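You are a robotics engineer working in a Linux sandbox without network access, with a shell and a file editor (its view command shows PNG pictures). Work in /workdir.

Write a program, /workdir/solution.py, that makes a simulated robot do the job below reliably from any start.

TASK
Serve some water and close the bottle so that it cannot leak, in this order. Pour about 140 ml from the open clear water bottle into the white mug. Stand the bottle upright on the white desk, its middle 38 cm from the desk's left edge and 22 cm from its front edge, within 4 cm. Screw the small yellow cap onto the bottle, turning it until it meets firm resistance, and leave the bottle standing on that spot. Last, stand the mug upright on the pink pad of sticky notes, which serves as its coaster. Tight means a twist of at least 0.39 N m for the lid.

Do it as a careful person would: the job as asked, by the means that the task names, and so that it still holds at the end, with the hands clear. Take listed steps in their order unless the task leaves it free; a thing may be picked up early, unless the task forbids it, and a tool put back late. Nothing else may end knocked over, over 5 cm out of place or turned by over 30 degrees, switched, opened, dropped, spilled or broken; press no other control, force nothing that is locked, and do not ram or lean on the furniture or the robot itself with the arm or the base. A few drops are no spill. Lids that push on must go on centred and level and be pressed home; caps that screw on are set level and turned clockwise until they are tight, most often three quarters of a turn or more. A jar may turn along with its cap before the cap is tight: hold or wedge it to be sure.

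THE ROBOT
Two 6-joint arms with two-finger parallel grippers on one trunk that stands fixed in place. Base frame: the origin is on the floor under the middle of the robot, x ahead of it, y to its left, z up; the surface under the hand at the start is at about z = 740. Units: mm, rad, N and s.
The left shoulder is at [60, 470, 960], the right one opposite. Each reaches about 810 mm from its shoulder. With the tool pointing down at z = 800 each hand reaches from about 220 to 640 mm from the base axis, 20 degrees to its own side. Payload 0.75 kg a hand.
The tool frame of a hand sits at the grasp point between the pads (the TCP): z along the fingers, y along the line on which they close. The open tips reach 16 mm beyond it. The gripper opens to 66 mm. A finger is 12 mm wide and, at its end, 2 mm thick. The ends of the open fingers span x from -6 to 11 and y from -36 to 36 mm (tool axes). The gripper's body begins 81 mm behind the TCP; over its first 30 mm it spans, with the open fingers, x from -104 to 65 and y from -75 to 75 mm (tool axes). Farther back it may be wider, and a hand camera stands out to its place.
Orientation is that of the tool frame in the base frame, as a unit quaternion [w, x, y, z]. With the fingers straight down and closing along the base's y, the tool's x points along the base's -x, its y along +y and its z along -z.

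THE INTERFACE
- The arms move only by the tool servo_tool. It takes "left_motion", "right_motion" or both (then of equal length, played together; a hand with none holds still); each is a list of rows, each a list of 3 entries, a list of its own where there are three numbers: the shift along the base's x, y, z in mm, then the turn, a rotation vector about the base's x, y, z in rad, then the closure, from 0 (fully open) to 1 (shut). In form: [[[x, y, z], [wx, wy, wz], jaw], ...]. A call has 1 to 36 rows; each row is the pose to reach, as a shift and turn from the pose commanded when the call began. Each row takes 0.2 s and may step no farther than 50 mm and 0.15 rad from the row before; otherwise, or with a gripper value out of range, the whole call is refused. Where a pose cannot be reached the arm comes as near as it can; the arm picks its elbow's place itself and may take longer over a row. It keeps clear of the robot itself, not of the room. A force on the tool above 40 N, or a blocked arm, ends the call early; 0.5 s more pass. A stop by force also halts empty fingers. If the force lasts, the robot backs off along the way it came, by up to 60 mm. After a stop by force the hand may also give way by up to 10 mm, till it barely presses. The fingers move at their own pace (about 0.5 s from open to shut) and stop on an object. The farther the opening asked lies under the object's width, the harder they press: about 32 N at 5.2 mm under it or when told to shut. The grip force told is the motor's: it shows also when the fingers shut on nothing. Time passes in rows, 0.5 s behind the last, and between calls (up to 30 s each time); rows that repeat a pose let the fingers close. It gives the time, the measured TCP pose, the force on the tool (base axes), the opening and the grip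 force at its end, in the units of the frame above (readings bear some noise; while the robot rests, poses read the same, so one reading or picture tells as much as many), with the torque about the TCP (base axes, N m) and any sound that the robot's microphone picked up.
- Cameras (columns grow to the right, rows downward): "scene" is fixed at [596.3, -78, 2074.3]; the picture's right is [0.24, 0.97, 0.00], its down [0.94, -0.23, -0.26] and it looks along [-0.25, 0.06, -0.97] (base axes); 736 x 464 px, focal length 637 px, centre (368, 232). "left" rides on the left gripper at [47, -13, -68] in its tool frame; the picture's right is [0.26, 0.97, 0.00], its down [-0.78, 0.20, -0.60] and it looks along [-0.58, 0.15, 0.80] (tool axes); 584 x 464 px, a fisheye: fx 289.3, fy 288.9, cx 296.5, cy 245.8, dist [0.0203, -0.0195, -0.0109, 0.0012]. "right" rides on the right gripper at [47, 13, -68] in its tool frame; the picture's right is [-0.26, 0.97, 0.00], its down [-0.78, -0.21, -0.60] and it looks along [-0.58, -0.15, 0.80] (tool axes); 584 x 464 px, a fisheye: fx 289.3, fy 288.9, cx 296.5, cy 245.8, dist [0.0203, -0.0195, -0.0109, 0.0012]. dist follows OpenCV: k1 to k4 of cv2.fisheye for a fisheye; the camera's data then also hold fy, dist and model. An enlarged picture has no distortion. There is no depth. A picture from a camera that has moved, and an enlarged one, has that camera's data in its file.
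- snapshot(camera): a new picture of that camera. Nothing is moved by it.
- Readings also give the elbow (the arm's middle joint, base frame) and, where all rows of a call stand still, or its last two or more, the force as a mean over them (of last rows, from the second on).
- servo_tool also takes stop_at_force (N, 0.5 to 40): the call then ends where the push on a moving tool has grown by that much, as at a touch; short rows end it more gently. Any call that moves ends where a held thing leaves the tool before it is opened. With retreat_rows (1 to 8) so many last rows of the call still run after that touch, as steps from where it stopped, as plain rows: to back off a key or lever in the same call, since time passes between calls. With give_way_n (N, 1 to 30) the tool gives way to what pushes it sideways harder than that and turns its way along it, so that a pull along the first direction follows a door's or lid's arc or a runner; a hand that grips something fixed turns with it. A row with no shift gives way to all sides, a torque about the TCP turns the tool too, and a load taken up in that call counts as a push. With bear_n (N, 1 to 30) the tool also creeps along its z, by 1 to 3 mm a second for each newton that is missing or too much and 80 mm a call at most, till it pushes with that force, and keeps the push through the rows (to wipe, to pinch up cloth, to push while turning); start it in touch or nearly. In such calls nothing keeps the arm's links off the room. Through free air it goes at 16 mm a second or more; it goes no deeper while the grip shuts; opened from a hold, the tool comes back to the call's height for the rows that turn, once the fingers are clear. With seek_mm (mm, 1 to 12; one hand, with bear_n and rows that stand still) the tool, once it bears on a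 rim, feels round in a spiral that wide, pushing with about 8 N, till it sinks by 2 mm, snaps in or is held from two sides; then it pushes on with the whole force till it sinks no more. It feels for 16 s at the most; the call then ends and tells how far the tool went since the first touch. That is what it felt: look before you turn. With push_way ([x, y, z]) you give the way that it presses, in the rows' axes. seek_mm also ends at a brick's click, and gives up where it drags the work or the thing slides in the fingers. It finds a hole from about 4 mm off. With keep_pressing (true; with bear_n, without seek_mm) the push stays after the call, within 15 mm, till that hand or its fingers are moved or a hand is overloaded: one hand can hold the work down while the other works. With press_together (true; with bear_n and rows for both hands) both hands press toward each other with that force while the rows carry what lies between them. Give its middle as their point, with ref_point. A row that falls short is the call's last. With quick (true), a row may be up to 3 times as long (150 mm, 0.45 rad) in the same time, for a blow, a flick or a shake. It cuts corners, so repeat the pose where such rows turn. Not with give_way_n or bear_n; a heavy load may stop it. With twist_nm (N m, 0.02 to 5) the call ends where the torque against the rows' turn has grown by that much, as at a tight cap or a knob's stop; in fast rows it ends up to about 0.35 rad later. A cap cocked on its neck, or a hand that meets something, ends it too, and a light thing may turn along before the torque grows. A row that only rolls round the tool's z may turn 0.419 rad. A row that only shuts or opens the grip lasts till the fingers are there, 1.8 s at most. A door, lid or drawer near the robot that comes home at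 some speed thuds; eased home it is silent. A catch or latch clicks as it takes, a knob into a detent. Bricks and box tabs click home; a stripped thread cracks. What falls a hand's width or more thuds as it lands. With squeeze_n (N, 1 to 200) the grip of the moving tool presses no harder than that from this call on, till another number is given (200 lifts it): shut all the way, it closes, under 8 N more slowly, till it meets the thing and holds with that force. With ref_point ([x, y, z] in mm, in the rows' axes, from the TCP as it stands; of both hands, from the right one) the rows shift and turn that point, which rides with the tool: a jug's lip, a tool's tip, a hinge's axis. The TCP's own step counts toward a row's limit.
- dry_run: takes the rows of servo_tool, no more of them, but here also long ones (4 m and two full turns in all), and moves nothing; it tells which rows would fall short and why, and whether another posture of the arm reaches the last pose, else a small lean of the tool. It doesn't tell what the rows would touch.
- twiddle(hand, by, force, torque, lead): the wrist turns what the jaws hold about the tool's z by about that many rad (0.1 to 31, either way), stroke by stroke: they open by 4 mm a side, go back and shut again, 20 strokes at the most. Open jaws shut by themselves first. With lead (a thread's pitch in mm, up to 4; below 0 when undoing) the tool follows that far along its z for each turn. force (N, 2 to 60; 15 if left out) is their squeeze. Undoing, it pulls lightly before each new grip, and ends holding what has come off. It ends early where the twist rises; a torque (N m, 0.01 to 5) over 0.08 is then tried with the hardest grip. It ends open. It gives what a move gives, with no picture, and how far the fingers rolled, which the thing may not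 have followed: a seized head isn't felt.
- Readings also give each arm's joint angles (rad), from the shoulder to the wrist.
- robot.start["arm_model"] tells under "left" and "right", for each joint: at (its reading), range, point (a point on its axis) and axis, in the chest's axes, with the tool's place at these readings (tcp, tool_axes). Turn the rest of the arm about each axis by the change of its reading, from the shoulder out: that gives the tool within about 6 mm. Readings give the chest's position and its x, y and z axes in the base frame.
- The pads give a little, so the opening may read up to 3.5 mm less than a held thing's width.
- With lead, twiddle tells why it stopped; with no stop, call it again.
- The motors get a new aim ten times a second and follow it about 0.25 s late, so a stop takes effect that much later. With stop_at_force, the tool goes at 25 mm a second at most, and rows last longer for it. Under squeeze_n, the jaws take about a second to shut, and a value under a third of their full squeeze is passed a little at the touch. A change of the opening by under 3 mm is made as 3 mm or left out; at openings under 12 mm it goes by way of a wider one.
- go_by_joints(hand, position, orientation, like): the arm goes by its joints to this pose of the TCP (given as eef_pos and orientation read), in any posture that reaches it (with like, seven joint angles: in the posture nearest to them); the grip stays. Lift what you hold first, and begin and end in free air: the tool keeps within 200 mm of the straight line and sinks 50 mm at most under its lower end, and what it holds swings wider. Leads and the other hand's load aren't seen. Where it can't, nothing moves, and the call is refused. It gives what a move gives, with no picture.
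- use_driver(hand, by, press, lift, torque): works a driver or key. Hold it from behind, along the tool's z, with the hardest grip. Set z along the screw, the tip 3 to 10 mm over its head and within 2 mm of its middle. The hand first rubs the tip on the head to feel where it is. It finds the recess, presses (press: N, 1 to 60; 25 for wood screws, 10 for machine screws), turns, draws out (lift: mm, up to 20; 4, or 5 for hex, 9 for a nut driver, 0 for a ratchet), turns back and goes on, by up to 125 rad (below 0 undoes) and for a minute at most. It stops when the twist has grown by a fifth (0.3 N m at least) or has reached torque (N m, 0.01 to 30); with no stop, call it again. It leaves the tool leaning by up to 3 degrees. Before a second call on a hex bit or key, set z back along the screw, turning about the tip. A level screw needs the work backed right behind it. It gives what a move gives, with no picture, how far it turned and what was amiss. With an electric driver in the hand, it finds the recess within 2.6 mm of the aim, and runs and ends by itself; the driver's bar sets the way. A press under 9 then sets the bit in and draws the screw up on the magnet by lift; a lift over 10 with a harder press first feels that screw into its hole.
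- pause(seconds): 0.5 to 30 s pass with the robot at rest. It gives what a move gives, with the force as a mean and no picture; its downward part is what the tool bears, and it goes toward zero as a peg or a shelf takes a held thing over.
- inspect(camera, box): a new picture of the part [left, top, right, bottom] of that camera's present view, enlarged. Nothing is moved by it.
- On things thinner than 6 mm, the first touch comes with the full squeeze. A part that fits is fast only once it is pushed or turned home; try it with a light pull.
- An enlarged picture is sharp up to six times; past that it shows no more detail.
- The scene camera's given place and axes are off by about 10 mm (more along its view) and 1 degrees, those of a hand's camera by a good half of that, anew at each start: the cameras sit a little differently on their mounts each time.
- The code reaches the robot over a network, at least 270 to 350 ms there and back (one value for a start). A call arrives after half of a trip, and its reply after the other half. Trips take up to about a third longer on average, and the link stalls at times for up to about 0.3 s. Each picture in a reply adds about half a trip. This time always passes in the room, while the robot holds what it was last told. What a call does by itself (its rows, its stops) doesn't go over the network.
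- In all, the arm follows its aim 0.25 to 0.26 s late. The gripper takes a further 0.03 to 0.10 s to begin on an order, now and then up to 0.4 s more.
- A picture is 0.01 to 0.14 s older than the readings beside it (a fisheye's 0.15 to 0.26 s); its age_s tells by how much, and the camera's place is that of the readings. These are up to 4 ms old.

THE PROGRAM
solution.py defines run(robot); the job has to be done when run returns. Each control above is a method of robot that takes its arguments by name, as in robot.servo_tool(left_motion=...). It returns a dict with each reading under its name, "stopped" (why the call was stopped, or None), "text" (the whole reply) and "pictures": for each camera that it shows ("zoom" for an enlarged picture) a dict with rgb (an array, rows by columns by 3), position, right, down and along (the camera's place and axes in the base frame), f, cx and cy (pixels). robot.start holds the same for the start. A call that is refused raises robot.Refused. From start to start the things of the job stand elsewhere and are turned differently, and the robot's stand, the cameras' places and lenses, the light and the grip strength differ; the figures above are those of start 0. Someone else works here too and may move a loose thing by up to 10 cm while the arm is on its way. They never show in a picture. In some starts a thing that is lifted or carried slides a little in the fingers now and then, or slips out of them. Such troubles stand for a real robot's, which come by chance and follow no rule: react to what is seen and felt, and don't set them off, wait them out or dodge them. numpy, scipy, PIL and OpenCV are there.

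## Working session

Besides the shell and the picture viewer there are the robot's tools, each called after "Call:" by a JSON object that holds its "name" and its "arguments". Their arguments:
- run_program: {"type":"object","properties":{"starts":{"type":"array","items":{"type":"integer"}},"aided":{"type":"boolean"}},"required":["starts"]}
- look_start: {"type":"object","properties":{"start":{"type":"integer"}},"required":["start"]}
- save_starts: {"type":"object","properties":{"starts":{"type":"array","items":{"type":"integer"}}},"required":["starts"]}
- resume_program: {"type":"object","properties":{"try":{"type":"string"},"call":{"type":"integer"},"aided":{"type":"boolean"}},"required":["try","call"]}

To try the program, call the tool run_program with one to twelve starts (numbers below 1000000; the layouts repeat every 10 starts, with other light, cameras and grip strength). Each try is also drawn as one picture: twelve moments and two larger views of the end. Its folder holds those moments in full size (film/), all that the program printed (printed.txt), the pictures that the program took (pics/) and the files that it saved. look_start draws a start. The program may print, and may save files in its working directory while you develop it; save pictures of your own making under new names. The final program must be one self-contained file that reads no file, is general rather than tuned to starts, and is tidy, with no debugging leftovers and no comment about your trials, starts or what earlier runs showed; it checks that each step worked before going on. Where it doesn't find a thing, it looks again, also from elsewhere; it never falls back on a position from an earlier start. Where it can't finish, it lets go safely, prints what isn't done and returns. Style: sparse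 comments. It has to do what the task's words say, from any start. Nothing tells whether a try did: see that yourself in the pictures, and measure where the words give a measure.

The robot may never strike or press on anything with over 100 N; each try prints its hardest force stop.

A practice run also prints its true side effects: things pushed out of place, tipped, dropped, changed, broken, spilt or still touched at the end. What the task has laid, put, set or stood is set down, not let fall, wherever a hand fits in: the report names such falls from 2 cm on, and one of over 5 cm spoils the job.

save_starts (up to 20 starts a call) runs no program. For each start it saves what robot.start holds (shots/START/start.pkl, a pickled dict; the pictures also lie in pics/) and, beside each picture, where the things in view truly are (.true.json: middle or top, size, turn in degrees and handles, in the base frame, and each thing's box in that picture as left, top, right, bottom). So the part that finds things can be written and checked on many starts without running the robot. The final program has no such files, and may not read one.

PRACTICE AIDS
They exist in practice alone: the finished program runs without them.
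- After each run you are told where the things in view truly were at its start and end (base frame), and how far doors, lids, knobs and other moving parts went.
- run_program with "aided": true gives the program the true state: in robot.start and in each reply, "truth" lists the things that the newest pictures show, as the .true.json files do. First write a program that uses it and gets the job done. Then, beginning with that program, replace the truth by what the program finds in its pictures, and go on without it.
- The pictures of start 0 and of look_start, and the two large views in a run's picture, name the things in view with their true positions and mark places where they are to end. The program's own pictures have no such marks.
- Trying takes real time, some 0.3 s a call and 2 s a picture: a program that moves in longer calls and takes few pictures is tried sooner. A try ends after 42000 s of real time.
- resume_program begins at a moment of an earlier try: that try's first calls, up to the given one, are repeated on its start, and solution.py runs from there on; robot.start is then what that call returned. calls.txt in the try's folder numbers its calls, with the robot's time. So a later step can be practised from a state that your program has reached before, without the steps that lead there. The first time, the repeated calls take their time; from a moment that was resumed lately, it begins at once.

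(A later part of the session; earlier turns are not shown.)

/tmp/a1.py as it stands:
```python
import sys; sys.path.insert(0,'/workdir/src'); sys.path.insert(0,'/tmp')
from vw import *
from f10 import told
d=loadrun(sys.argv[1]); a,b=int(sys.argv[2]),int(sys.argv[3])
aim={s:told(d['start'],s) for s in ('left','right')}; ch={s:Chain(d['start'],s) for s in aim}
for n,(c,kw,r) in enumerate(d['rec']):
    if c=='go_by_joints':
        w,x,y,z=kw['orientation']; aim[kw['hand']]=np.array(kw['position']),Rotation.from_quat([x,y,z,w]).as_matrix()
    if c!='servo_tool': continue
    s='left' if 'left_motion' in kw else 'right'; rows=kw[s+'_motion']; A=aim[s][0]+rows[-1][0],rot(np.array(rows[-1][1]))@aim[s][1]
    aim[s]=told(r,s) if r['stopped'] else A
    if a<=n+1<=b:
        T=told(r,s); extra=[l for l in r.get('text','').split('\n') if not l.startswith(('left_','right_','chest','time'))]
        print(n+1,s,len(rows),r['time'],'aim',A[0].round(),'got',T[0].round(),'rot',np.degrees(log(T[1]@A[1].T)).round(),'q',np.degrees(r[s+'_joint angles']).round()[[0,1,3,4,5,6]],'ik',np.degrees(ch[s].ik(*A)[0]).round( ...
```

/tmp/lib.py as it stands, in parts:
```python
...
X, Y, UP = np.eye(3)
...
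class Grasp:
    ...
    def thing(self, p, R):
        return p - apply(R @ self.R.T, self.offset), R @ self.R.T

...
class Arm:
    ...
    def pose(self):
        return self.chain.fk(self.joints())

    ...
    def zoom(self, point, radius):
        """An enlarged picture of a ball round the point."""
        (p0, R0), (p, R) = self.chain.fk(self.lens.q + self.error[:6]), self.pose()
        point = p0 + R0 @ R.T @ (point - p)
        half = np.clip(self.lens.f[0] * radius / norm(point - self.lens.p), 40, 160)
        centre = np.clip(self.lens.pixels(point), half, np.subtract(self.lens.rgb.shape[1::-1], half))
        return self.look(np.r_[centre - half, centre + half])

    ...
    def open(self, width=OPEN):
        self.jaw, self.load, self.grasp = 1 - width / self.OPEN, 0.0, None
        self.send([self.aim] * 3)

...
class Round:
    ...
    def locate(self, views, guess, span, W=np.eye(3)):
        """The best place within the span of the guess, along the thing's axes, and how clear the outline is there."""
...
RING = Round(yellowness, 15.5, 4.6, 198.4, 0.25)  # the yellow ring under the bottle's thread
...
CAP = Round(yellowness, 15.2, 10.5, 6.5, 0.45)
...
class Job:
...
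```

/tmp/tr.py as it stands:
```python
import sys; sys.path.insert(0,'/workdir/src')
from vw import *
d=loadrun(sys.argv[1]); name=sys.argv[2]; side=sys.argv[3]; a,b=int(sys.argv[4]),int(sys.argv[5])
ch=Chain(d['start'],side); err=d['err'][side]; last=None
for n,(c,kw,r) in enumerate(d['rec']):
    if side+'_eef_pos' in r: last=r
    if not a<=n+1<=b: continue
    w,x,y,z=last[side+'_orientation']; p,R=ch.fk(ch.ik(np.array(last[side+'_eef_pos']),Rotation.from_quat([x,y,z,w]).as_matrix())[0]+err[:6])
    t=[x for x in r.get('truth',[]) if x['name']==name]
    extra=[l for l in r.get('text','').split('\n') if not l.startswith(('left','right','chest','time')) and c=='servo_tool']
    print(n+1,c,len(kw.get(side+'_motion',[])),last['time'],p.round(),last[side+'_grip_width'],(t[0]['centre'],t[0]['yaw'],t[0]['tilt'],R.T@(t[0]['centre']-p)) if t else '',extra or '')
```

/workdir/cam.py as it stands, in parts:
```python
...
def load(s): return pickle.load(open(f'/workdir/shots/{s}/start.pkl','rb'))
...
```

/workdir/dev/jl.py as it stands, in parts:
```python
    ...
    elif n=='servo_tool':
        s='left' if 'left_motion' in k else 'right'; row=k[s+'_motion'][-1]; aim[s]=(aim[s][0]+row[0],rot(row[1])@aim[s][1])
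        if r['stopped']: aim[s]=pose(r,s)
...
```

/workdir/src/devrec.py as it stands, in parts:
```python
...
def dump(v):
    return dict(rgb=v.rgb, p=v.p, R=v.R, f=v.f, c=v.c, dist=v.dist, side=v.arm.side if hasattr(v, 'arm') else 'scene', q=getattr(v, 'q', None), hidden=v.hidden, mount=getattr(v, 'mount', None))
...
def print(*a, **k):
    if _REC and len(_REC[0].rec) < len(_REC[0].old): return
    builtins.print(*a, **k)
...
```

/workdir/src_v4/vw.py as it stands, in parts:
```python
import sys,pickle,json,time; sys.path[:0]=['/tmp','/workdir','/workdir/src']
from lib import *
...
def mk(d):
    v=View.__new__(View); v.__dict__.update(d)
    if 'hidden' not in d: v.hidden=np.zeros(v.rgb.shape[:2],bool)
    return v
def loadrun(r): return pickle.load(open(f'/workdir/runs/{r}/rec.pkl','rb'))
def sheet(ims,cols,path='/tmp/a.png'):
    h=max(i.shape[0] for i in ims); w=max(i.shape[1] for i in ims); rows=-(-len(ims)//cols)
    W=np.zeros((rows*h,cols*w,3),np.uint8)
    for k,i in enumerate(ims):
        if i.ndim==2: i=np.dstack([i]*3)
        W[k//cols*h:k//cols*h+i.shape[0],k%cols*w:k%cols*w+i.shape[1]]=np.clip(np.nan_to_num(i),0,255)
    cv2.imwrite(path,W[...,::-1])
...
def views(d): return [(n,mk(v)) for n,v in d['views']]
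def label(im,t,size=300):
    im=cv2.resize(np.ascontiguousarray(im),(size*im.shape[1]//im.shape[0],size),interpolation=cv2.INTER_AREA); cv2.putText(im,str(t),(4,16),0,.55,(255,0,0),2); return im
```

```bash
cd /workdir && python3 /tmp/tr.py 023_start29 'lid' right 155 174 | cut -c1-230; python3 /tmp/tr.py 023_start29 'water bottle' left 160 174 | cut -c1-150; python3 /tmp/a1.py 023_start29 166 174 | cut -c1-170; echo; python3 /tmp/tr.py 023_start28 'lid' right 155 170 | cut -c1-200;  python3 /tmp/tr.py 023_start22 'lid' right 184 234 | cut -c1-200 | awk 'NR<5 || NR>18'
```

```text
155 servo_tool 4 287.2 [ 352. -141.  760.] 52.2 ([350.0, -140.0, 746.0], -90.0, 0, array([ 3.8 , -0.27, 13.67])) 
156 servo_tool 6 290.3 [ 352. -142.  758.] 30.9 ([350.0, -141.0, 747.0], -90.0, 0, array([ 3.62, -0.05, 10.18])) 
157 servo_tool 4 292.0 [ 353. -143.  781.] 30.9 ([350.0, -142.0, 770.0], -91.0, 0, array([ 3.71, -0.32, 10.76])) 
158 servo_tool 21 297.5 [ 330. -430. 1129.] 30.9 ([326.0, -428.0, 1119.0], -59.0, 6, array([ 3.42,  2.32, 10.39])) 
159 servo_tool 0 303.2 [ 330. -430. 1129.] 30.9 ([326.0, -428.0, 1119.0], -59.0, 6, array([ 3.41,  2.42, 10.39])) 
160 inspect 0 303.2 [ 330. -430. 1129.] 30.9 ([326.0, -428.0, 1119.0], -59.0, 6, array([ 3.41,  2.42, 10.39])) 
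161 servo_tool 0 306.2 [ 330. -430. 1129.] 30.9 ([326.0, -428.0, 1119.0], -59.0, 6, array([ 3.41,  2.42, 10.39])) 
162 inspect 0 306.2 [ 330. -430. 1129.] 30.9 ([326.0, -428.0, 1119.0], -59.0, 6, array([ 3.41,  2.42, 10.39])) 
163 servo_tool 0 308.6 [ 330. -430. 1129.] 30.9 ([326.0, -428.0, 1119.0], -59.0, 6, array([ 3.41,  2.42, 10.39])) 
164 servo_tool 0 311.4 [ 330. -430. 1129.] 30.9 ([326.0, -428.0, 1119.0], -59.0, 6, array([ 3.41,  2.42, 10.39])) 
165 servo_tool 0 313.7 [ 330. -430. 1129.] 30.9 ([326.0, -428.0, 1119.0], -59.0, 6, array([ 3.41,  2.42, 10.39])) 
166 servo_tool 34 321.6 [ 434.  -89. 1027.] 30.9 ([432.0, -87.0, 1016.0], 90.0, 5, array([-1.54, -0.56, 10.95])) 
167 servo_tool 6 323.7 [434. -87. 985.] 30.9 ([431.0, -86.0, 974.0], 90.0, 0, array([-1.91, -0.05, 10.91])) 
168 inspect 0 323.7 [434. -87. 985.] 30.9 ([432.0, -86.0, 974.0], 90.0, 0, array([-0.99, -0.42, 10.81])) 
169 servo_tool 6 326.5 [457. -97. 979.] 30.9 ([455.0, -95.0, 968.0], 90.0, 1, array([-1.47, -0.9 , 11.57])) 
170 servo_tool 2 327.8 [460. -95. 978.] 30.9 ([458.0, -93.0, 967.0], 90.0, 1, array([-1.49, -1.01, 11.59])) 
171 servo_tool 2 329.1 [457. -97. 978.] 30.9 ([454.0, -96.0, 968.0], 90.0, 1, array([-1.69, -0.46, 10.58])) 
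172 servo_tool 2 330.4 [457. -95. 978.] 30.9 ([455.0, -94.0, 967.0], 90.0, 0, array([-1.46, -0.42, 10.96])) 
173 servo_tool 2 331.6 [457. -97. 978.] 30.9 ([455.0, -95.0, 967.0], 90.0, 1, array([-1.25, -0.64, 11.43])) 
174 servo_tool 9 333.3 [458. -97. 974.] 30.9 ([455.0, -96.0, 963.0], 90.0, 1, array([-1.71, -0.24, 10.88])) ['stops so far: 1, the hardest at 40 N', 'stopped in row 5 (right hand): the force on the tool passed its limit at 40 N (t
160 inspect 0 303.2 [ 371.  -42. 1011.] 65.9 ([458.0, -93.0, 846.0], -165.0, 0, array([148.27,  -1.67, 123.41])) 
161 servo_tool 7 306.2 [457. -93. 977.] 65.9 ([458.0, -93.0, 846.0], -165.0, 0, array([129.38,   0.63,  19.47])) 
162 inspect 0 306.2 [457. -93. 977.] 65.9 ([458.0, -93.0, 846.0], -165.0, 0, array([129.38,   0.63,  19.47])) 
163 servo_tool 4 308.6 [456. -97. 934.] 65.9 ([458.0, -93.0, 846.0], -165.0, 0, array([87.21,  3.71, 11.74])) 
164 servo_tool 9 311.4 [456. -96. 848.] 65.9 ([458.0, -93.0, 846.0], -165.0, 0, array([1.58, 3.87, 0.11])) 
165 servo_tool 6 313.7 [457. -97. 848.] 55.9 ([457.0, -95.0, 847.0], -165.0, 1, array([ 0.73,  1.87, -0.49])) 
166 servo_tool 0 321.6 [456. -97. 848.] 55.9 ([457.0, -95.0, 847.0], -165.0, 1, array([ 0.77,  1.93, -0.36])) 
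167 servo_tool 0 323.7 [456. -97. 848.] 55.9 ([457.0, -95.0, 847.0], -165.0, 1, array([ 0.81,  1.93, -0.39])) 
168 inspect 0 323.7 [456. -97. 848.] 55.9 ([457.0, -95.0, 847.0], -165.0, 1, array([ 0.81,  1.93, -0.39])) 
169 servo_tool 0 326.5 [456. -97. 848.] 55.9 ([457.0, -95.0, 847.0], -165.0, 1, array([ 0.81,  1.93, -0.39])) 
170 servo_tool 0 327.8 [456. -97. 848.] 55.9 ([457.0, -95.0, 847.0], -165.0, 1, array([ 0.77,  1.93, -0.36])) 
171 servo_tool 0 329.1 [456. -97. 848.] 55.9 ([457.0, -95.0, 847.0], -165.0, 1, array([ 0.77,  1.93, -0.36])) 
172 servo_tool 0 330.4 [456. -97. 848.] 55.9 ([457.0, -95.0, 847.0], -165.0, 1, array([ 0.77,  1.93, -0.36])) 
173 servo_tool 0 331.6 [457. -97. 848.] 55.9 ([457.0, -95.0, 847.0], -165.0, 1, array([ 0.85,  1.93, -0.42])) 
174 servo_tool 0 333.3 [456. -97. 848.] 55.9 ([457.0, -95.0, 847.0], -165.0, 1, array([ 0.84,  2.07, -0.38])) ['stops so far: 1, the hardest at 40 N',
166 right 34 321.6 aim [ 430.  -87. 1035.] got [ 431.  -90. 1028.] rot [-1.  1. -0.] q [  43.   38.   39.    7.  101. -119.] ik [  43.   38.   39.    7.  101. -119.] ["ri
167 right 6 323.7 aim [432. -86. 992.] got [431. -88. 986.] rot [-1.  1.  0.] q [  43.   42.   39.    7.  101. -118.] ik [  43.   42.   39.    7.  101. -118.] ["right joi
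169 right 6 326.5 aim [457. -98. 988.] got [454. -97. 980.] rot [-1.  1. -0.] q [  41.   47.   33.    6.  104. -121.] ik [  41.   46.   32.    6.  104. -121.] ["right joi
170 right 2 327.8 aim [458. -95. 988.] got [457. -95. 980.] rot [-1.  1.  0.] q [  41.   47.   32.    6.  103. -120.] ik [  41.   46.   32.    7.  104. -120.] ["right joi
171 right 2 329.1 aim [454. -98. 988.] got [454. -98. 980.] rot [-1.  1.  0.] q [  41.   47.   32.    7.  105. -120.] ik [  41.   46.   32.    7.  105. -120.] ["right joi
172 right 2 330.4 aim [456. -96. 988.] got [455. -96. 979.] rot [-1.  1. -0.] q [  41.   47.   32.    7.  104. -120.] ik [  41.   46.   32.    7.  104. -120.] ["right joi
173 right 2 331.6 aim [455. -98. 988.] got [454. -97. 979.] rot [-0.  1.  0.] q [  41.   47.   32.    7.  104. -120.] ik [  41.   46.   32.    7.  105. -120.] ["right joi
174 right 9 333.3 aim [455. -98. 988.] got [455. -98. 975.] rot [-2.  2. -0.] q [  41.   47.   33.    7.  103. -120.] ik [  41.   43.   38.    7.  100. -121.] ["right joi

155 servo_tool 4 253.8 [346. -85. 762.] 52.1 ([350.0, -90.0, 746.0], -90.0, 0, array([ 0.53, -2.98, 17.57])) 
156 servo_tool 2 255.2 [345. -83. 761.] 52.1 ([350.0, -90.0, 746.0], -90.0, 0, array([-1.46, -3.94, 17.23])) 
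157 servo_tool 6 258.4 [345. -83. 761.] 31.0 ([351.0, -89.0, 747.0], -90.0, 0, array([-2.35, -2.63, 16.51])) 
158 servo_tool 4 260.2 [346. -81. 788.] 31.0 ([351.0, -87.0, 773.0], -90.0, 0, array([-1.06, -2.74, 16.74])) 
159 servo_tool 21 265.5 [ 332. -430. 1129.] 31.0 ([328.0, -432.0, 1110.0], -53.0, 20, array([ 4.09, -1.68, 18.88])) 
160 servo_tool 0 270.8 [ 332. -430. 1129.] 31.0 ([328.0, -432.0, 1110.0], -53.0, 20, array([ 3.99, -1.7 , 18.88])) 
161 inspect 0 270.8 [ 332. -430. 1129.] 31.0 ([328.0, -432.0, 1110.0], -53.0, 20, array([ 3.99, -1.7 , 18.88])) 
162 servo_tool 0 273.8 [ 332. -430. 1129.] 31.0 ([328.0, -432.0, 1110.0], -53.0, 20, array([ 3.99, -1.7 , 18.88])) 
163 inspect 0 273.8 [ 332. -430. 1129.] 31.0 ([328.0, -432.0, 1110.0], -53.0, 20, array([ 3.99, -1.7 , 18.88])) 
164 servo_tool 0 276.1 [ 332. -430. 1129.] 31.0 ([328.0, -432.0, 1110.0], -53.0, 20, array([ 3.99, -1.7 , 18.88])) 
165 servo_tool 0 278.8 [ 332. -430. 1129.] 31.0 ([328.0, -432.0, 1110.0], -53.0, 20, array([ 3.99, -1.7 , 18.88])) 
166 servo_tool 0 280.0 [ 332. -430. 1129.] 31.0 ([328.0, -432.0, 1110.0], -53.0, 20, array([ 3.99, -1.7 , 18.88])) 
167 servo_tool 0 282.3 [ 332. -430. 1129.] 31.0 ([328.0, -432.0, 1110.0], -53.0, 20, array([ 3.99, -1.7 , 18.88])) 
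168 servo_tool 19 287.3 [ 465.  -18. 1037.] 30.5 ([468.0, -16.0, 1016.0], 29.0, 8, array([ 7.63, -1.87, 20.1 ])) 
169 servo_tool 7 289.7 [469. -18. 992.] 30.5 ([471.0, -17.0, 971.0], 29.0, 4, array([ 7.02, -2.13, 19.73])) 
170 inspect 0 289.7 [469. -18. 992.] 30.5 ([470.0, -18.0, 967.0], 29.0, 4, array([ 9.44, -1.08, 23.05])) 
184 servo_tool 4 317.7 [ 296. -192.  759.] 51.2 ([300.0, -190.0, 746.0], -90.0, 0, array([-3.13, -3.46, 12.62])) 
185 servo_tool 2 318.9 [ 296. -192.  758.] 51.2 ([300.0, -190.0, 746.0], -90.0, 0, array([-2.86, -2.72, 11.85])) 
186 servo_tool 6 322.2 [ 296. -192.  757.] 30.5 ([299.0, -190.0, 747.0], -90.0, 0, array([-2.86, -2.24, 10.04])) 
187 servo_tool 4 323.9 [ 296. -193.  782.] 30.5 ([299.0, -191.0, 772.0], -90.0, 0, array([-2.92, -1.64, 10.31])) 
202 servo_tool 10 362.6 [ 411. -145. 1019.] 30.7 ([412.0, -143.0, 1007.0], 52.0, 6, array([ 1.25, -0.8 , 12.35])) 
203 servo_tool 5 364.5 [ 415. -144.  980.] 30.7 ([416.0, -143.0, 968.0], 52.0, 1, array([ 1.4 , -0.08, 12.11])) 
204 inspect 0 364.5 [ 415. -144.  980.] 30.7 ([416.0, -142.0, 968.0], 52.0, 1, array([ 1.86, -0.97, 12.11])) 
205 servo_tool 5 366.9 [ 433. -132.  981.] 30.7 ([434.0, -131.0, 969.0], 52.0, 1, array([ 1.42, -0.96, 11.74])) 
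206 servo_tool 2 368.2 [ 435. -133.  981.] 30.7 ([436.0, -131.0, 969.0], 52.0, 1, array([ 1.76, -1.35, 12.06])) 
207 servo_tool 2 369.5 [ 434. -133.  981.] 30.7 ([435.0, -132.0, 969.0], 51.0, 1, array([ 1.88, -0.69, 11.75])) 
208 servo_tool 8 372.0 [ 435. -132.  971.] 30.7 ([436.0, -131.0, 959.0], 52.0, 4, array([ 1.44, -0.64, 11.84])) 
209 servo_tool 3 373.4 [ 436. -133.  981.] 30.7 ([437.0, -131.0, 969.0], 52.0, 5, array([ 1.57, -1.07, 12.15])) 
210 servo_tool 2 374.7 [ 438. -133.  982.] 30.7 ([439.0, -132.0, 970.0], 52.0, 5, array([ 1.77, -0.64, 11.76])) 
211 servo_tool 2 376.0 [ 437. -134.  983.] 30.7 ([438.0, -132.0, 970.0], 52.0, 4, array([ 1.8 , -1.02, 12.55])) 
212 servo_tool 2 377.2 [ 436. -133.  983.] 30.7 ([437.0, -132.0, 970.0], 52.0, 4, array([ 1.62, -0.52, 12.63])) 
213 servo_tool 2 378.5 [ 437. -133.  983.] 30.7 ([438.0, -131.0, 970.0], 52.0, 4, array([ 1.95, -1.33, 12.54])) 
214 servo_tool 9 381.3 [ 438. -132.  971.] 30.7 ([439.0, -131.0, 959.0], 52.0, 1, array([ 1.16, -0.87, 11.95])) 
215 servo_tool 3 382.8 [ 433. -131.  981.] 30.7 ([434.0, -129.0, 969.0], 52.0, 1, array([ 1.28, -1.25, 12.16])) 
216 servo_tool 2 384.1 [ 437. -129.  981.] 30.7 ([438.0, -128.0, 970.0], 52.0, 1, array([ 1.4 , -0.51, 11.48])) 
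217 servo_tool 2 385.3 [ 436. -131.  981.] 30.7 ([437.0, -130.0, 970.0], 52.0, 1, array([ 0.9 , -0.78, 11.4 ])) 
218 servo_tool 2 386.6 [ 435. -132.  981.] 30.7 ([436.0, -130.0, 970.0], 52.0, 1, array([ 1.96, -1.2 , 11.3 ])) 
219 servo_tool 2 387.9 [ 437. -129.  981.] 30.7 ([438.0, -128.0, 969.0], 52.0, 1, array([ 1.32, -0.88, 12.09])) 
220 servo_tool 8 390.4 [ 438. -129.  971.] 30.7 ([439.0, -127.0, 960.0], 52.0, 1, array([ 1.03, -1.22, 10.98])) 
221 servo_tool 4 392.0 [ 434. -130.  984.] 30.7 ([435.0, -129.0, 972.0], 51.0, 2, array([ 1.44, -0.46, 11.55])) 
222 servo_tool 2 393.4 [ 433. -131.  987.] 30.7 ([433.0, -130.0, 975.0], 51.0, 2, array([ 0.98, -0.92, 11.65])) 
223 servo_tool 11 396.4 [ 433. -131.  971.] 30.7 ([434.0, -130.0, 960.0], 51.0, 0, array([ 1.08, -0.58, 11.05])) 
224 servo_tool 3 397.9 [ 431. -133.  975.] 30.7 ([432.0, -132.0, 964.0], 52.0, 1, array([ 1.3 , -0.75, 11.35])) 
225 servo_tool 6 400.0 [ 432. -133.  971.] 30.7 ([433.0, -132.0, 960.0], 52.0, 0, array([ 1.05, -0.64, 11.03])) 
226 servo_tool 3 401.4 [ 432. -136.  982.] 30.7 ([433.0, -135.0, 971.0], 52.0, 0, array([ 1.02, -0.67, 11.34])) 
227 servo_tool 2 402.7 [ 434. -134.  984.] 30.7 ([435.0, -133.0, 973.0], 52.0, 1, array([ 1.07, -0.96, 11.23])) 
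228 servo_tool 2 403.9 [ 433. -135.  986.] 30.7 ([434.0, -133.0, 974.0], 52.0, 1, array([ 1.47, -1.23, 11.63])) 
229 servo_tool 2 405.2 [ 433. -135.  986.] 30.7 ([434.0, -133.0, 974.0], 52.0, 1, array([ 1.69, -1.23, 11.63])) 
230 servo_tool 2 406.5 [ 432. -136.  986.] 30.7 ([432.0, -135.0, 975.0], 52.0, 0, array([ 0.89, -0.8 , 11.12])) 
231 servo_tool 10 409.3 [ 432. -136.  971.] 30.7 ([433.0, -134.0, 960.0], 52.0, 1, array([ 1.25, -1.38, 10.64])) 
232 servo_tool 3 410.8 [ 435. -136.  980.] 30.7 ([436.0, -134.0, 969.0], 52.0, 1, array([ 1.69, -0.92, 10.86])) 
233 servo_tool 8 413.3 [ 436. -135.  971.] 30.7 ([437.0, -134.0, 960.0], 52.0, 1, array([ 1.38, -0.67, 10.97])) 
234 servo_tool 3 414.8 [ 437. -137.  996.] 30.7 ([438.0, -135.0, 985.0], 52.0, 1, array([ 1.49, -0.85, 10.76])) 
```

```bash
cd /workdir && cat > /tmp/c1.py <<'E'
import sys; sys.path.insert(0,'/workdir/src')
from vw import *
d=loadrun(sys.argv[1]); a,b=int(sys.argv[2]),int(sys.argv[3])
for n,(c,kw,r) in enumerate(d['rec']):
    if not a<=n+1<=b: continue
    t={x['name']:x for x in r.get('truth',[])}
    if 'lid' in t and 'water bottle' in t:
        B,L=t['water bottle'],t['lid']
        print(n+1,c[:5],'L' if 'left_motion' in kw else 'R',B['centre'],B['tilt'],B['yaw'],'lid',L['centre'],L['tilt'],L['yaw'],np.subtract(L['centre'],B['centre']),r.get('right_contact_force'),r.get('left_contact_force'))
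print(t['water bottle'])
E
python3 /tmp/c1.py 023_start22 198 234 | cut -c1-190; python3 /tmp/c1.py 023_start22 272 291 | cut -c1-190;  python3 /tmp/c1.py 023_start29 165 174 | cut -c1-190
```

```text
198 servo L [435.0, -131.0, 846.0] 0 89.0 lid [332.0, -426.0, 1119.0] 1 -145.0 [-103. -295.  273.] [0.2, 0.5, -8.7] [-10.5, 14.9, 6.4]
199 servo L [435.0, -131.0, 846.0] 0 89.0 lid [332.0, -426.0, 1119.0] 1 -145.0 [-103. -295.  273.] [1.1, 1.2, -9.4] [-9.4, 13.9, 8.0]
200 servo L [436.0, -131.0, 847.0] 0 89.0 lid [332.0, -426.0, 1119.0] 1 -145.0 [-104. -295.  272.] [-0.1, 0.8, -9.6] [-8.0, 11.2, 7.7]
201 servo R [436.0, -131.0, 847.0] 0 89.0 lid [419.0, -210.0, 1037.0] 4 11.0 [-17. -79. 190.] [-13.8, -10.8, -8.2] [-8.8, 10.5, 6.9]
202 servo R [436.0, -131.0, 847.0] 0 89.0 lid [412.0, -143.0, 1007.0] 6 52.0 [-24. -12. 160.] [-14.0, -13.5, -6.3] [-7.9, 10.0, 6.5]
203 servo R [436.0, -131.0, 847.0] 0 89.0 lid [416.0, -143.0, 968.0] 1 52.0 [-20. -12. 121.] [-14.8, -12.3, -4.5] [-8.5, 9.5, 7.9]
204 inspe R [436.0, -131.0, 847.0] 0 89.0 lid [416.0, -142.0, 968.0] 1 52.0 [-20. -11. 121.] None None
205 servo R [436.0, -131.0, 847.0] 0 89.0 lid [434.0, -131.0, 969.0] 1 52.0 [ -2.   0. 122.] [-18.5, -14.1, -7.7] [-7.3, 10.0, 7.2]
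206 servo R [436.0, -131.0, 847.0] 0 89.0 lid [436.0, -131.0, 969.0] 1 52.0 [  0.   0. 122.] [0.6, 1.9, 2.8] [-7.7, 9.7, 7.4]
207 servo R [436.0, -131.0, 847.0] 0 89.0 lid [435.0, -132.0, 969.0] 1 51.0 [ -1.  -1. 122.] [-7.0, -6.1, -2.2] [-9.3, 9.7, 6.6]
208 servo R [437.0, -131.0, 847.0] 1 89.0 lid [436.0, -131.0, 959.0] 4 52.0 [ -1.   0. 112.] [8.4, 8.5, 17.7] [-7.2, 11.1, 7.1]
209 servo R [437.0, -131.0, 847.0] 0 89.0 lid [437.0, -131.0, 969.0] 5 52.0 [  0.   0. 122.] [-18.1, -14.5, -6.3] [-8.5, 9.2, 6.5]
210 servo R [437.0, -131.0, 847.0] 0 89.0 lid [439.0, -132.0, 970.0] 5 52.0 [  2.  -1. 123.] [-15.2, -11.5, -2.8] [-8.0, 10.5, 7.0]
211 servo R [437.0, -131.0, 847.0] 0 89.0 lid [438.0, -132.0, 970.0] 4 52.0 [  1.  -1. 123.] [-14.7, -14.1, -5.9] [-7.4, 10.7, 7.1]
212 servo R [437.0, -131.0, 847.0] 0 89.0 lid [437.0, -132.0, 970.0] 4 52.0 [  0.  -1. 123.] [-6.8, -5.5, -1.8] [-8.3, 10.0, 6.4]
213 servo R [437.0, -131.0, 847.0] 0 89.0 lid [438.0, -131.0, 970.0] 4 52.0 [  1.   0. 123.] [0.1, -1.1, 2.8] [-7.5, 10.2, 6.3]
214 servo R [437.0, -130.0, 847.0] 0 89.0 lid [439.0, -131.0, 959.0] 1 52.0 [  2.  -1. 112.] [13.0, 12.3, 20.2] [-8.4, 11.5, 6.4]
215 servo R [437.0, -131.0, 847.0] 0 89.0 lid [434.0, -129.0, 969.0] 1 52.0 [ -3.   2. 122.] [-17.1, -16.2, -7.1] [-8.5, 9.8, 6.6]
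216 servo R [437.0, -131.0, 847.0] 0 89.0 lid [438.0, -128.0, 970.0] 1 52.0 [  1.   3. 123.] [-3.8, -3.5, 3.1] [-8.0, 10.8, 6.2]
217 servo R [437.0, -131.0, 847.0] 0 89.0 lid [437.0, -130.0, 970.0] 1 52.0 [  0.   1. 123.] [-1.2, -1.2, 0.8] [-8.4, 10.1, 5.4]
218 servo R [437.0, -131.0, 847.0] 0 89.0 lid [436.0, -130.0, 970.0] 1 52.0 [ -1.   1. 123.] [-17.5, -16.7, -7.3] [-8.6, 11.1, 6.3]
219 servo R [437.0, -131.0, 847.0] 0 89.0 lid [438.0, -128.0, 969.0] 1 52.0 [  1.   3. 122.] [-17.1, -15.4, -4.9] [-7.6, 10.0, 7.1]
220 servo R [438.0, -130.0, 847.0] 1 89.0 lid [439.0, -127.0, 960.0] 1 52.0 [  1.   3. 113.] [12.8, 11.1, 20.4] [-6.7, 10.2, 6.1]
221 servo R [438.0, -130.0, 847.0] 0 89.0 lid [435.0, -129.0, 972.0] 2 51.0 [ -3.   1. 125.] [-3.6, -2.6, -8.0] [-7.6, 9.8, 6.5]
222 servo R [438.0, -130.0, 847.0] 0 89.0 lid [433.0, -130.0, 975.0] 2 51.0 [ -5.   0. 128.] [17.8, 16.6, 3.3] [-7.8, 10.4, 7.0]
223 servo R [438.0, -130.0, 847.0] 1 90.0 lid [434.0, -130.0, 960.0] 0 51.0 [ -4.   0. 113.] [11.8, 11.1, 20.5] [-7.1, 10.6, 7.0]
224 servo R [438.0, -130.0, 847.0] 0 89.0 lid [432.0, -132.0, 964.0] 1 52.0 [ -6.  -2. 117.] [-17.2, -14.2, -6.4] [-8.5, 10.5, 6.5]
225 servo R [438.0, -130.0, 847.0] 0 89.0 lid [433.0, -132.0, 960.0] 0 52.0 [ -5.  -2. 113.] [11.5, 12.7, 19.7] [-6.7, 10.7, 6.0]
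226 servo R [438.0, -130.0, 847.0] 0 89.0 lid [433.0, -135.0, 971.0] 0 52.0 [ -5.  -5. 124.] [-1.4, -0.9, -9.4] [-7.9, 10.1, 6.0]
227 servo R [438.0, -130.0, 847.0] 0 89.0 lid [435.0, -133.0, 973.0] 1 52.0 [ -3.  -3. 126.] [-2.2, -1.3, -7.8] [-7.7, 10.3, 6.7]
228 servo R [438.0, -130.0, 847.0] 0 89.0 lid [434.0, -133.0, 974.0] 1 52.0 [ -4.  -3. 127.] [9.4, 8.0, -1.9] [-8.0, 10.2, 6.3]
229 servo R [438.0, -130.0, 847.0] 0 89.0 lid [434.0, -133.0, 974.0] 1 52.0 [ -4.  -3. 127.] [9.5, 8.6, -1.8] [-7.6, 10.7, 7.1]
230 servo R [438.0, -130.0, 847.0] 0 89.0 lid [432.0, -135.0, 975.0] 0 52.0 [ -6.  -5. 128.] [2.2, 3.2, -5.2] [-8.0, 9.9, 6.6]
231 servo R [438.0, -130.0, 847.0] 1 90.0 lid [433.0, -134.0, 960.0] 1 52.0 [ -5.  -4. 113.] [9.3, 8.6, 18.9] [-7.7, 10.3, 8.9]
232 servo R [438.0, -130.0, 847.0] 0 89.0 lid [436.0, -134.0, 969.0] 1 52.0 [ -2.  -4. 122.] [-18.4, -15.1, -7.6] [-7.0, 10.1, 6.2]
233 servo R [439.0, -130.0, 847.0] 1 90.0 lid [437.0, -134.0, 960.0] 1 52.0 [ -2.  -4. 113.] [11.2, 11.5, 19.2] [-8.1, 10.6, 7.2]
234 servo R [438.0, -130.0, 847.0] 0 89.0 lid [438.0, -135.0, 985.0] 1 52.0 [  0.  -5. 138.] [-3.7, -2.3, -9.1] [-7.3, 10.9, 7.8]
{'name': 'water bottle', 'centre': [438.0, -130.0, 847.0], 'size': [64.0, 64.0, 213.0], 'yaw': 89.0, 'tilt': 0, 'foot_top_z': [740.0, 953.0]}
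272 servo L [441.0, -130.0, 847.0] 0 90.0 lid [329.0, -430.0, 1116.0] 1 -68.0 [-112. -300.  269.] [1.0, 0.9, -9.8] [-5.5, 5.4, 4.8]
273 servo R [441.0, -130.0, 847.0] 0 91.0 lid [424.0, -213.0, 1036.0] 4 89.0 [-17. -83. 189.] [-13.8, -10.5, -6.9] [-5.4, 6.6, 6.1]
274 servo R [441.0, -130.0, 847.0] 0 91.0 lid [417.0, -145.0, 1006.0] 5 129.0 [-24. -15. 159.] [-13.8, -13.9, -5.3] [-5.9, 6.0, 6.0]
275 servo R [441.0, -130.0, 847.0] 0 91.0 lid [419.0, -142.0, 967.0] 2 129.0 [-22. -12. 120.] [-12.8, -14.0, -3.0] [-5.0, 6.5, 5.3]
276 inspe R [441.0, -130.0, 847.0] 0 91.0 lid [419.0, -142.0, 967.0] 2 129.0 [-22. -12. 120.] None None
277 servo R [441.0, -130.0, 847.0] 0 91.0 lid [439.0, -131.0, 969.0] 1 129.0 [ -2.  -1. 122.] [-18.5, -15.1, -7.6] [-4.5, 5.6, 5.1]
278 servo R [441.0, -130.0, 847.0] 0 91.0 lid [442.0, -128.0, 969.0] 2 129.0 [  1.   2. 122.] [2.2, 2.9, 4.2] [-5.1, 6.7, 5.8]
279 servo R [441.0, -130.0, 847.0] 0 91.0 lid [439.0, -131.0, 969.0] 1 129.0 [ -2.  -1. 122.] [-4.7, -3.3, -1.3] [-4.8, 6.1, 5.6]
280 servo R [441.0, -130.0, 847.0] 0 91.0 lid [440.0, -130.0, 969.0] 1 129.0 [ -1.   0. 122.] [-5.5, -4.4, 0.8] [-5.2, 6.3, 5.0]
281 servo R [441.0, -130.0, 847.0] 0 91.0 lid [440.0, -130.0, 968.0] 1 129.0 [ -1.   0. 121.] [6.2, 6.9, 4.9] [-5.6, 6.1, 5.4]
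282 servo R [441.0, -130.0, 847.0] 0 91.0 lid [441.0, -130.0, 953.0] 0 129.0 [  0.   0. 106.] [15.4, 12.2, 17.4] [-4.3, 6.0, 3.7]
283 servo R [441.0, -130.0, 847.0] 0 91.0 lid [441.0, -130.0, 953.0] 0 129.0 [  0.   0. 106.] [14.3, 12.6, 16.7] [-4.5, 4.5, 4.9]
284 servo R [442.0, -130.0, 847.0] 0 91.0 lid [442.0, -130.0, 952.0] 0 69.0 [  0.   0. 105.] [-17.8, -17.9, -4.5] [-4.4, 5.8, 4.5]
285 servo R [441.0, -130.0, 847.0] 0 90.0 lid [441.0, -130.0, 952.0] 0 9.0 [  0.   0. 105.] [-17.8, -17.5, -4.6] [-4.3, 6.2, 6.3]
286 servo R [442.0, -129.0, 847.0] 0 91.0 lid [442.0, -129.0, 951.0] 0 -51.0 [  0.   0. 104.] [-6.1, -4.8, 0.1] [-3.4, 5.3, 4.5]
287 servo R [442.0, -129.0, 847.0] 0 90.0 lid [441.0, -129.0, 950.0] 0 -111.0 [ -1.   0. 103.] [15.4, 13.7, 0.8] [-4.7, 5.3, 5.2]
288 servo R [442.0, -129.0, 847.0] 0 90.0 lid [441.0, -129.0, 950.0] 0 -125.0 [ -1.   0. 103.] [-6.1, -4.5, -2.8] [2.9, -4.0, -1.1]
289 servo R [442.0, -130.0, 847.0] 0 90.0 lid [441.0, -130.0, 950.0] 0 -125.0 [ -1.   0. 103.] [17.9, 16.8, 5.9] [3.2, -2.7, 0.3]
290 servo R [442.0, -130.0, 847.0] 0 90.0 lid [441.0, -130.0, 950.0] 0 -129.0 [ -1.   0. 103.] [9.0, 7.3, -0.6] [2.2, -3.5, 0.4]
291 servo R [442.0, -130.0, 847.0] 0 90.0 lid [441.0, -130.0, 950.0] 1 -129.0 [ -1.   0. 103.] [16.6, 14.7, 9.8] [3.4, -4.0, -1.6]
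{'name': 'water bottle', 'centre': [442.0, -130.0, 847.0], 'size': [64.0, 64.0, 213.0], 'yaw': 90.0, 'tilt': 0, 'foot_top_z': [740.0, 953.0]}
165 servo L [457.0, -95.0, 847.0] 1 -165.0 lid [326.0, -428.0, 1119.0] 6 -59.0 [-131. -333.  272.] [2.1, 1.6, -9.3] [-7.0, 16.7, 6.5]
166 servo R [457.0, -95.0, 847.0] 1 -165.0 lid [432.0, -87.0, 1016.0] 5 90.0 [-25.   8. 169.] [-14.7, -15.2, -5.0] [-7.7, 15.4, 5.3]
167 servo R [457.0, -95.0, 847.0] 1 -165.0 lid [431.0, -86.0, 974.0] 0 90.0 [-26.   9. 127.] [-23.1, -22.7, -9.7] [-6.6, 15.9, 6.1]
168 inspe R [457.0, -95.0, 847.0] 1 -165.0 lid [432.0, -86.0, 974.0] 0 90.0 [-25.   9. 127.] None None
169 servo R [457.0, -95.0, 847.0] 1 -165.0 lid [455.0, -95.0, 968.0] 1 90.0 [ -2.   0. 121.] [-26.1, -21.6, -10.1] [-6.7, 16.1, 6.4]
170 servo R [457.0, -95.0, 847.0] 1 -165.0 lid [458.0, -93.0, 967.0] 1 90.0 [  1.   2. 120.] [7.7, 6.8, 5.8] [-7.0, 16.2, 6.7]
171 servo R [457.0, -95.0, 847.0] 1 -165.0 lid [454.0, -96.0, 968.0] 1 90.0 [ -3.  -1. 121.] [-18.2, -16.2, -7.3] [-7.1, 15.9, 5.2]
172 servo R [457.0, -95.0, 847.0] 1 -165.0 lid [455.0, -94.0, 967.0] 0 90.0 [ -2.   1. 120.] [-24.0, -20.2, -9.7] [-6.2, 15.8, 5.7]
173 servo R [457.0, -95.0, 847.0] 1 -165.0 lid [455.0, -95.0, 967.0] 1 90.0 [ -2.   0. 120.] [-4.8, -2.5, -1.1] [-6.5, 15.2, 5.3]
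174 servo R [457.0, -95.0, 847.0] 1 -165.0 lid [455.0, -96.0, 963.0] 1 90.0 [ -2.  -1. 116.] [-21.2, -18.9, -8.4] [2.4, -2.9, -0.6]
{'name': 'water bottle', 'centre': [457.0, -95.0, 847.0], 'size': [64.0, 64.0, 213.0], 'yaw': -165.0, 'tilt': 1, 'foot_top_z': [740.0, 954.0]}
```

```bash
cd /workdir && cat > /tmp/c2.py <<'E'
import sys,re; sys.path.insert(0,'/workdir/src')
from vw import *
ims=[]
for run,n in (('023_start22',204),('023_start22',276),('023_start23',152),('023_start24',149),('023_start27',158),('023_start28',170),('023_start29',168),('022_start21',157)):
    d=loadrun(run); v=dict(views(d))[n]; ims.append(label(v.rgb,f'{run[-2:]} {n}',330))
sheet(ims,4)
E
python3 /tmp/c2.py
```

```text
(no output)
```

View /tmp/a.png

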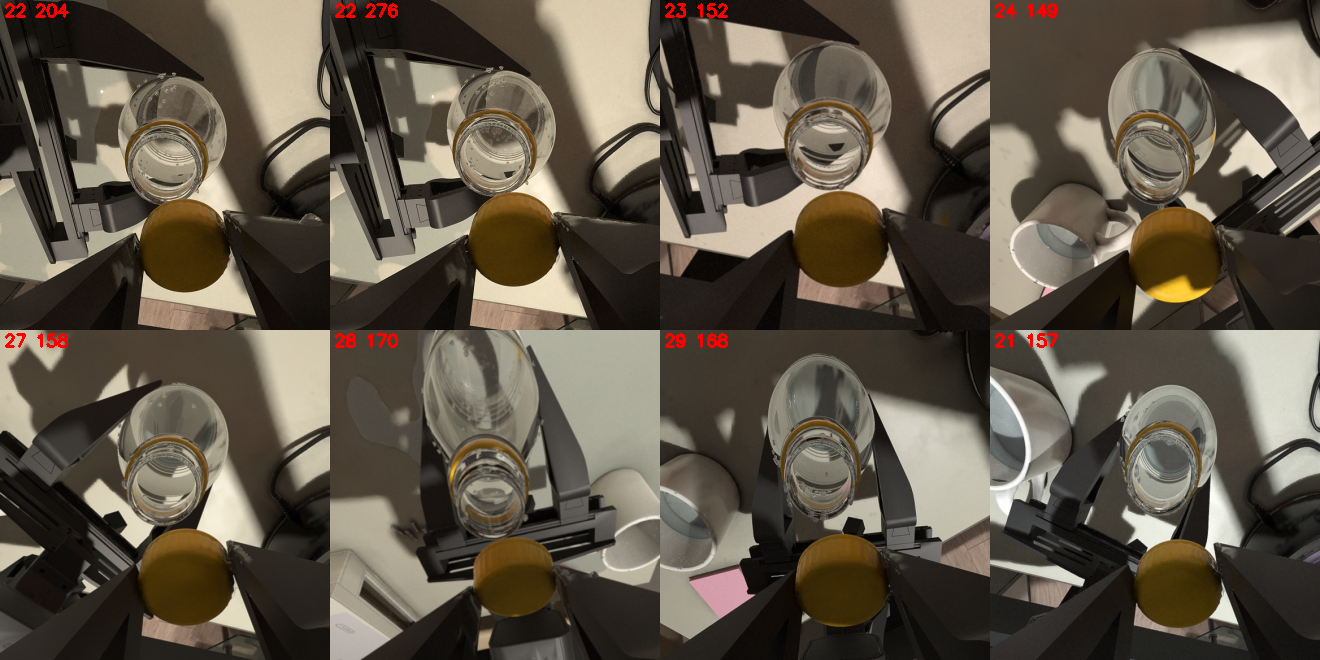

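```bash
cd /workdir && cp -r src src_v5 && cp /tmp/lib.py /tmp/lib5.py && cat > /tmp/rp.py <<'E'
import sys,pickle; sys.path[:0]=['/tmp']
import numpy as np, lib5 as L
from lib5 import *
np.set_printoptions(precision=2, suppress=True, linewidth=190)
class End(Exception): pass
class Rp:
    class Refused(Exception): pass
    def __init__(s,run): s.d=pickle.load(open(f'/workdir/runs/{run}/rec.pkl','rb')); s.start=s.d['start']; s.n=0
    def __getattr__(s,name):
        def g(**kw):
            if s.n>=len(s.d['rec']) or s.d['rec'][s.n][0]!=name: raise End(f'{s.n} {name}')
            s.n+=1; return s.d['rec'][s.n-1][2]
        return g
L.dbg=lambda *a,**k:None; L.print=lambda *a,**k:None
out=[]
old=Job.align
def align(self):
    arm=self.right; rb=arm.robot; ring=self.places['bottle'].copy(); cap,W=arm.grasp.thing(*arm.pose()); n=rb.n
    view=arm.zoom((cap+ring)/2,46); rb.n=n
    t={x['name']:x for x in rb.d['rec'][n-1][2]['truth']}
    v=dict(view.__dict__); v.pop('arm')
    out.append(dict(run=run,n=n,view=v,cap=cap,W=W,ring=ring,lid=np.array(t['lid']['centre']),bottle=np.array(t['water bottle']['centre']),tool=arm.pose(),offset=arm.grasp.offset.copy()))
    old(self)
Job.align=align
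for run in sys.argv[1:]:
    try: L.run(Rp(run))
    except End as e: print(run,'end',e)
pickle.dump(out,open('/tmp/aligns.pkl','wb'))
E
time python3 /tmp/rp.py 022_start21 022_start26 023_start22 023_start23 023_start24 023_start27 023_start28 023_start29
cat > /tmp/al.py <<'E'
import sys; sys.path.insert(0,'/workdir/src')
from vw import *
for o in pickle.load(open('/tmp/aligns.pkl','rb')):
    v=mk(o['view']); W=o['W']; true=o['lid']-o['bottle']-UP*92
    seen,s=RING.locate([v],o['ring'],(12,12,0)); seen2,s2=RING.locate([v],seen,(5,5,6))
    a,sa=CAP.locate([v],o['cap'],(8,4,7),W); b,sb=CAP.locate([v],o['cap'],(8,4,0),W)
    print(o['run'][-2:],o['n'],'free',(a-seen-true)@W,round(sa,2),'fixed',(b-seen-true)@W,round(sb,2),'both free',(a-seen2-true)@W,round(s,2),round(s2,2))
E
python3 /tmp/al.py
```

```text
022_start26 end 172 go_by_joints
21 156 free [-2.31 -0.16  0.29] 0.81 fixed [-2.55 -0.32  0.53] 0.81 both free [-1.89  0.06  4.37] 0.43 0.58
26 153 free [-1.27 -0.92  0.29] 0.87 fixed [-0.51 -0.84 -1.07] 0.82 both free [-1.27 -0.92  1.05] 0.43 0.44
22 203 free [-1.44 -1.03 -0.99] 0.84 fixed [-3.16 -0.23  2.13] 0.81 both free [-1.44 -1.03 -0.23] 0.44 0.45
22 275 free [-1.84  0.22  0.05] 0.87 fixed [-2.88  0.78  2.57] 0.81 both free [-1.82  0.21 -4.19] 0.46 0.54
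23 151 free [ 0.23 -0.24 -4.23] 0.84 fixed [-2.05  0.32 -0.95] 0.8 both free [  0.81  -0.85 -10.08] 0.42 0.48
24 148 free [-2.51  1.45  2.15] 0.84 fixed [-0.95  1.05  0.07] 0.74 both free [-2.23  1.47 -1.33] 0.44 0.49
27 157 free [-0.56  0.36 -0.45] 0.84 fixed [-1.    0.2   0.23] 0.83 both free [-0.69  0.45  0.75] 0.46 0.46
28 169 free [-5.14  2.15 -1.31] 0.83 fixed [0.74 0.91 5.05] 0.24 both free [-7.25  2.56  5.66] 0.48 0.63
29 167 free [-2.47 -1.05  0.81] 0.85 fixed [-0.71 -1.25 -1.71] 0.71 both free [-3.06 -1.04  5.37] 0.51 0.57
real	3m4.456s
user	3m20.540s
sys	0m1.775s
```

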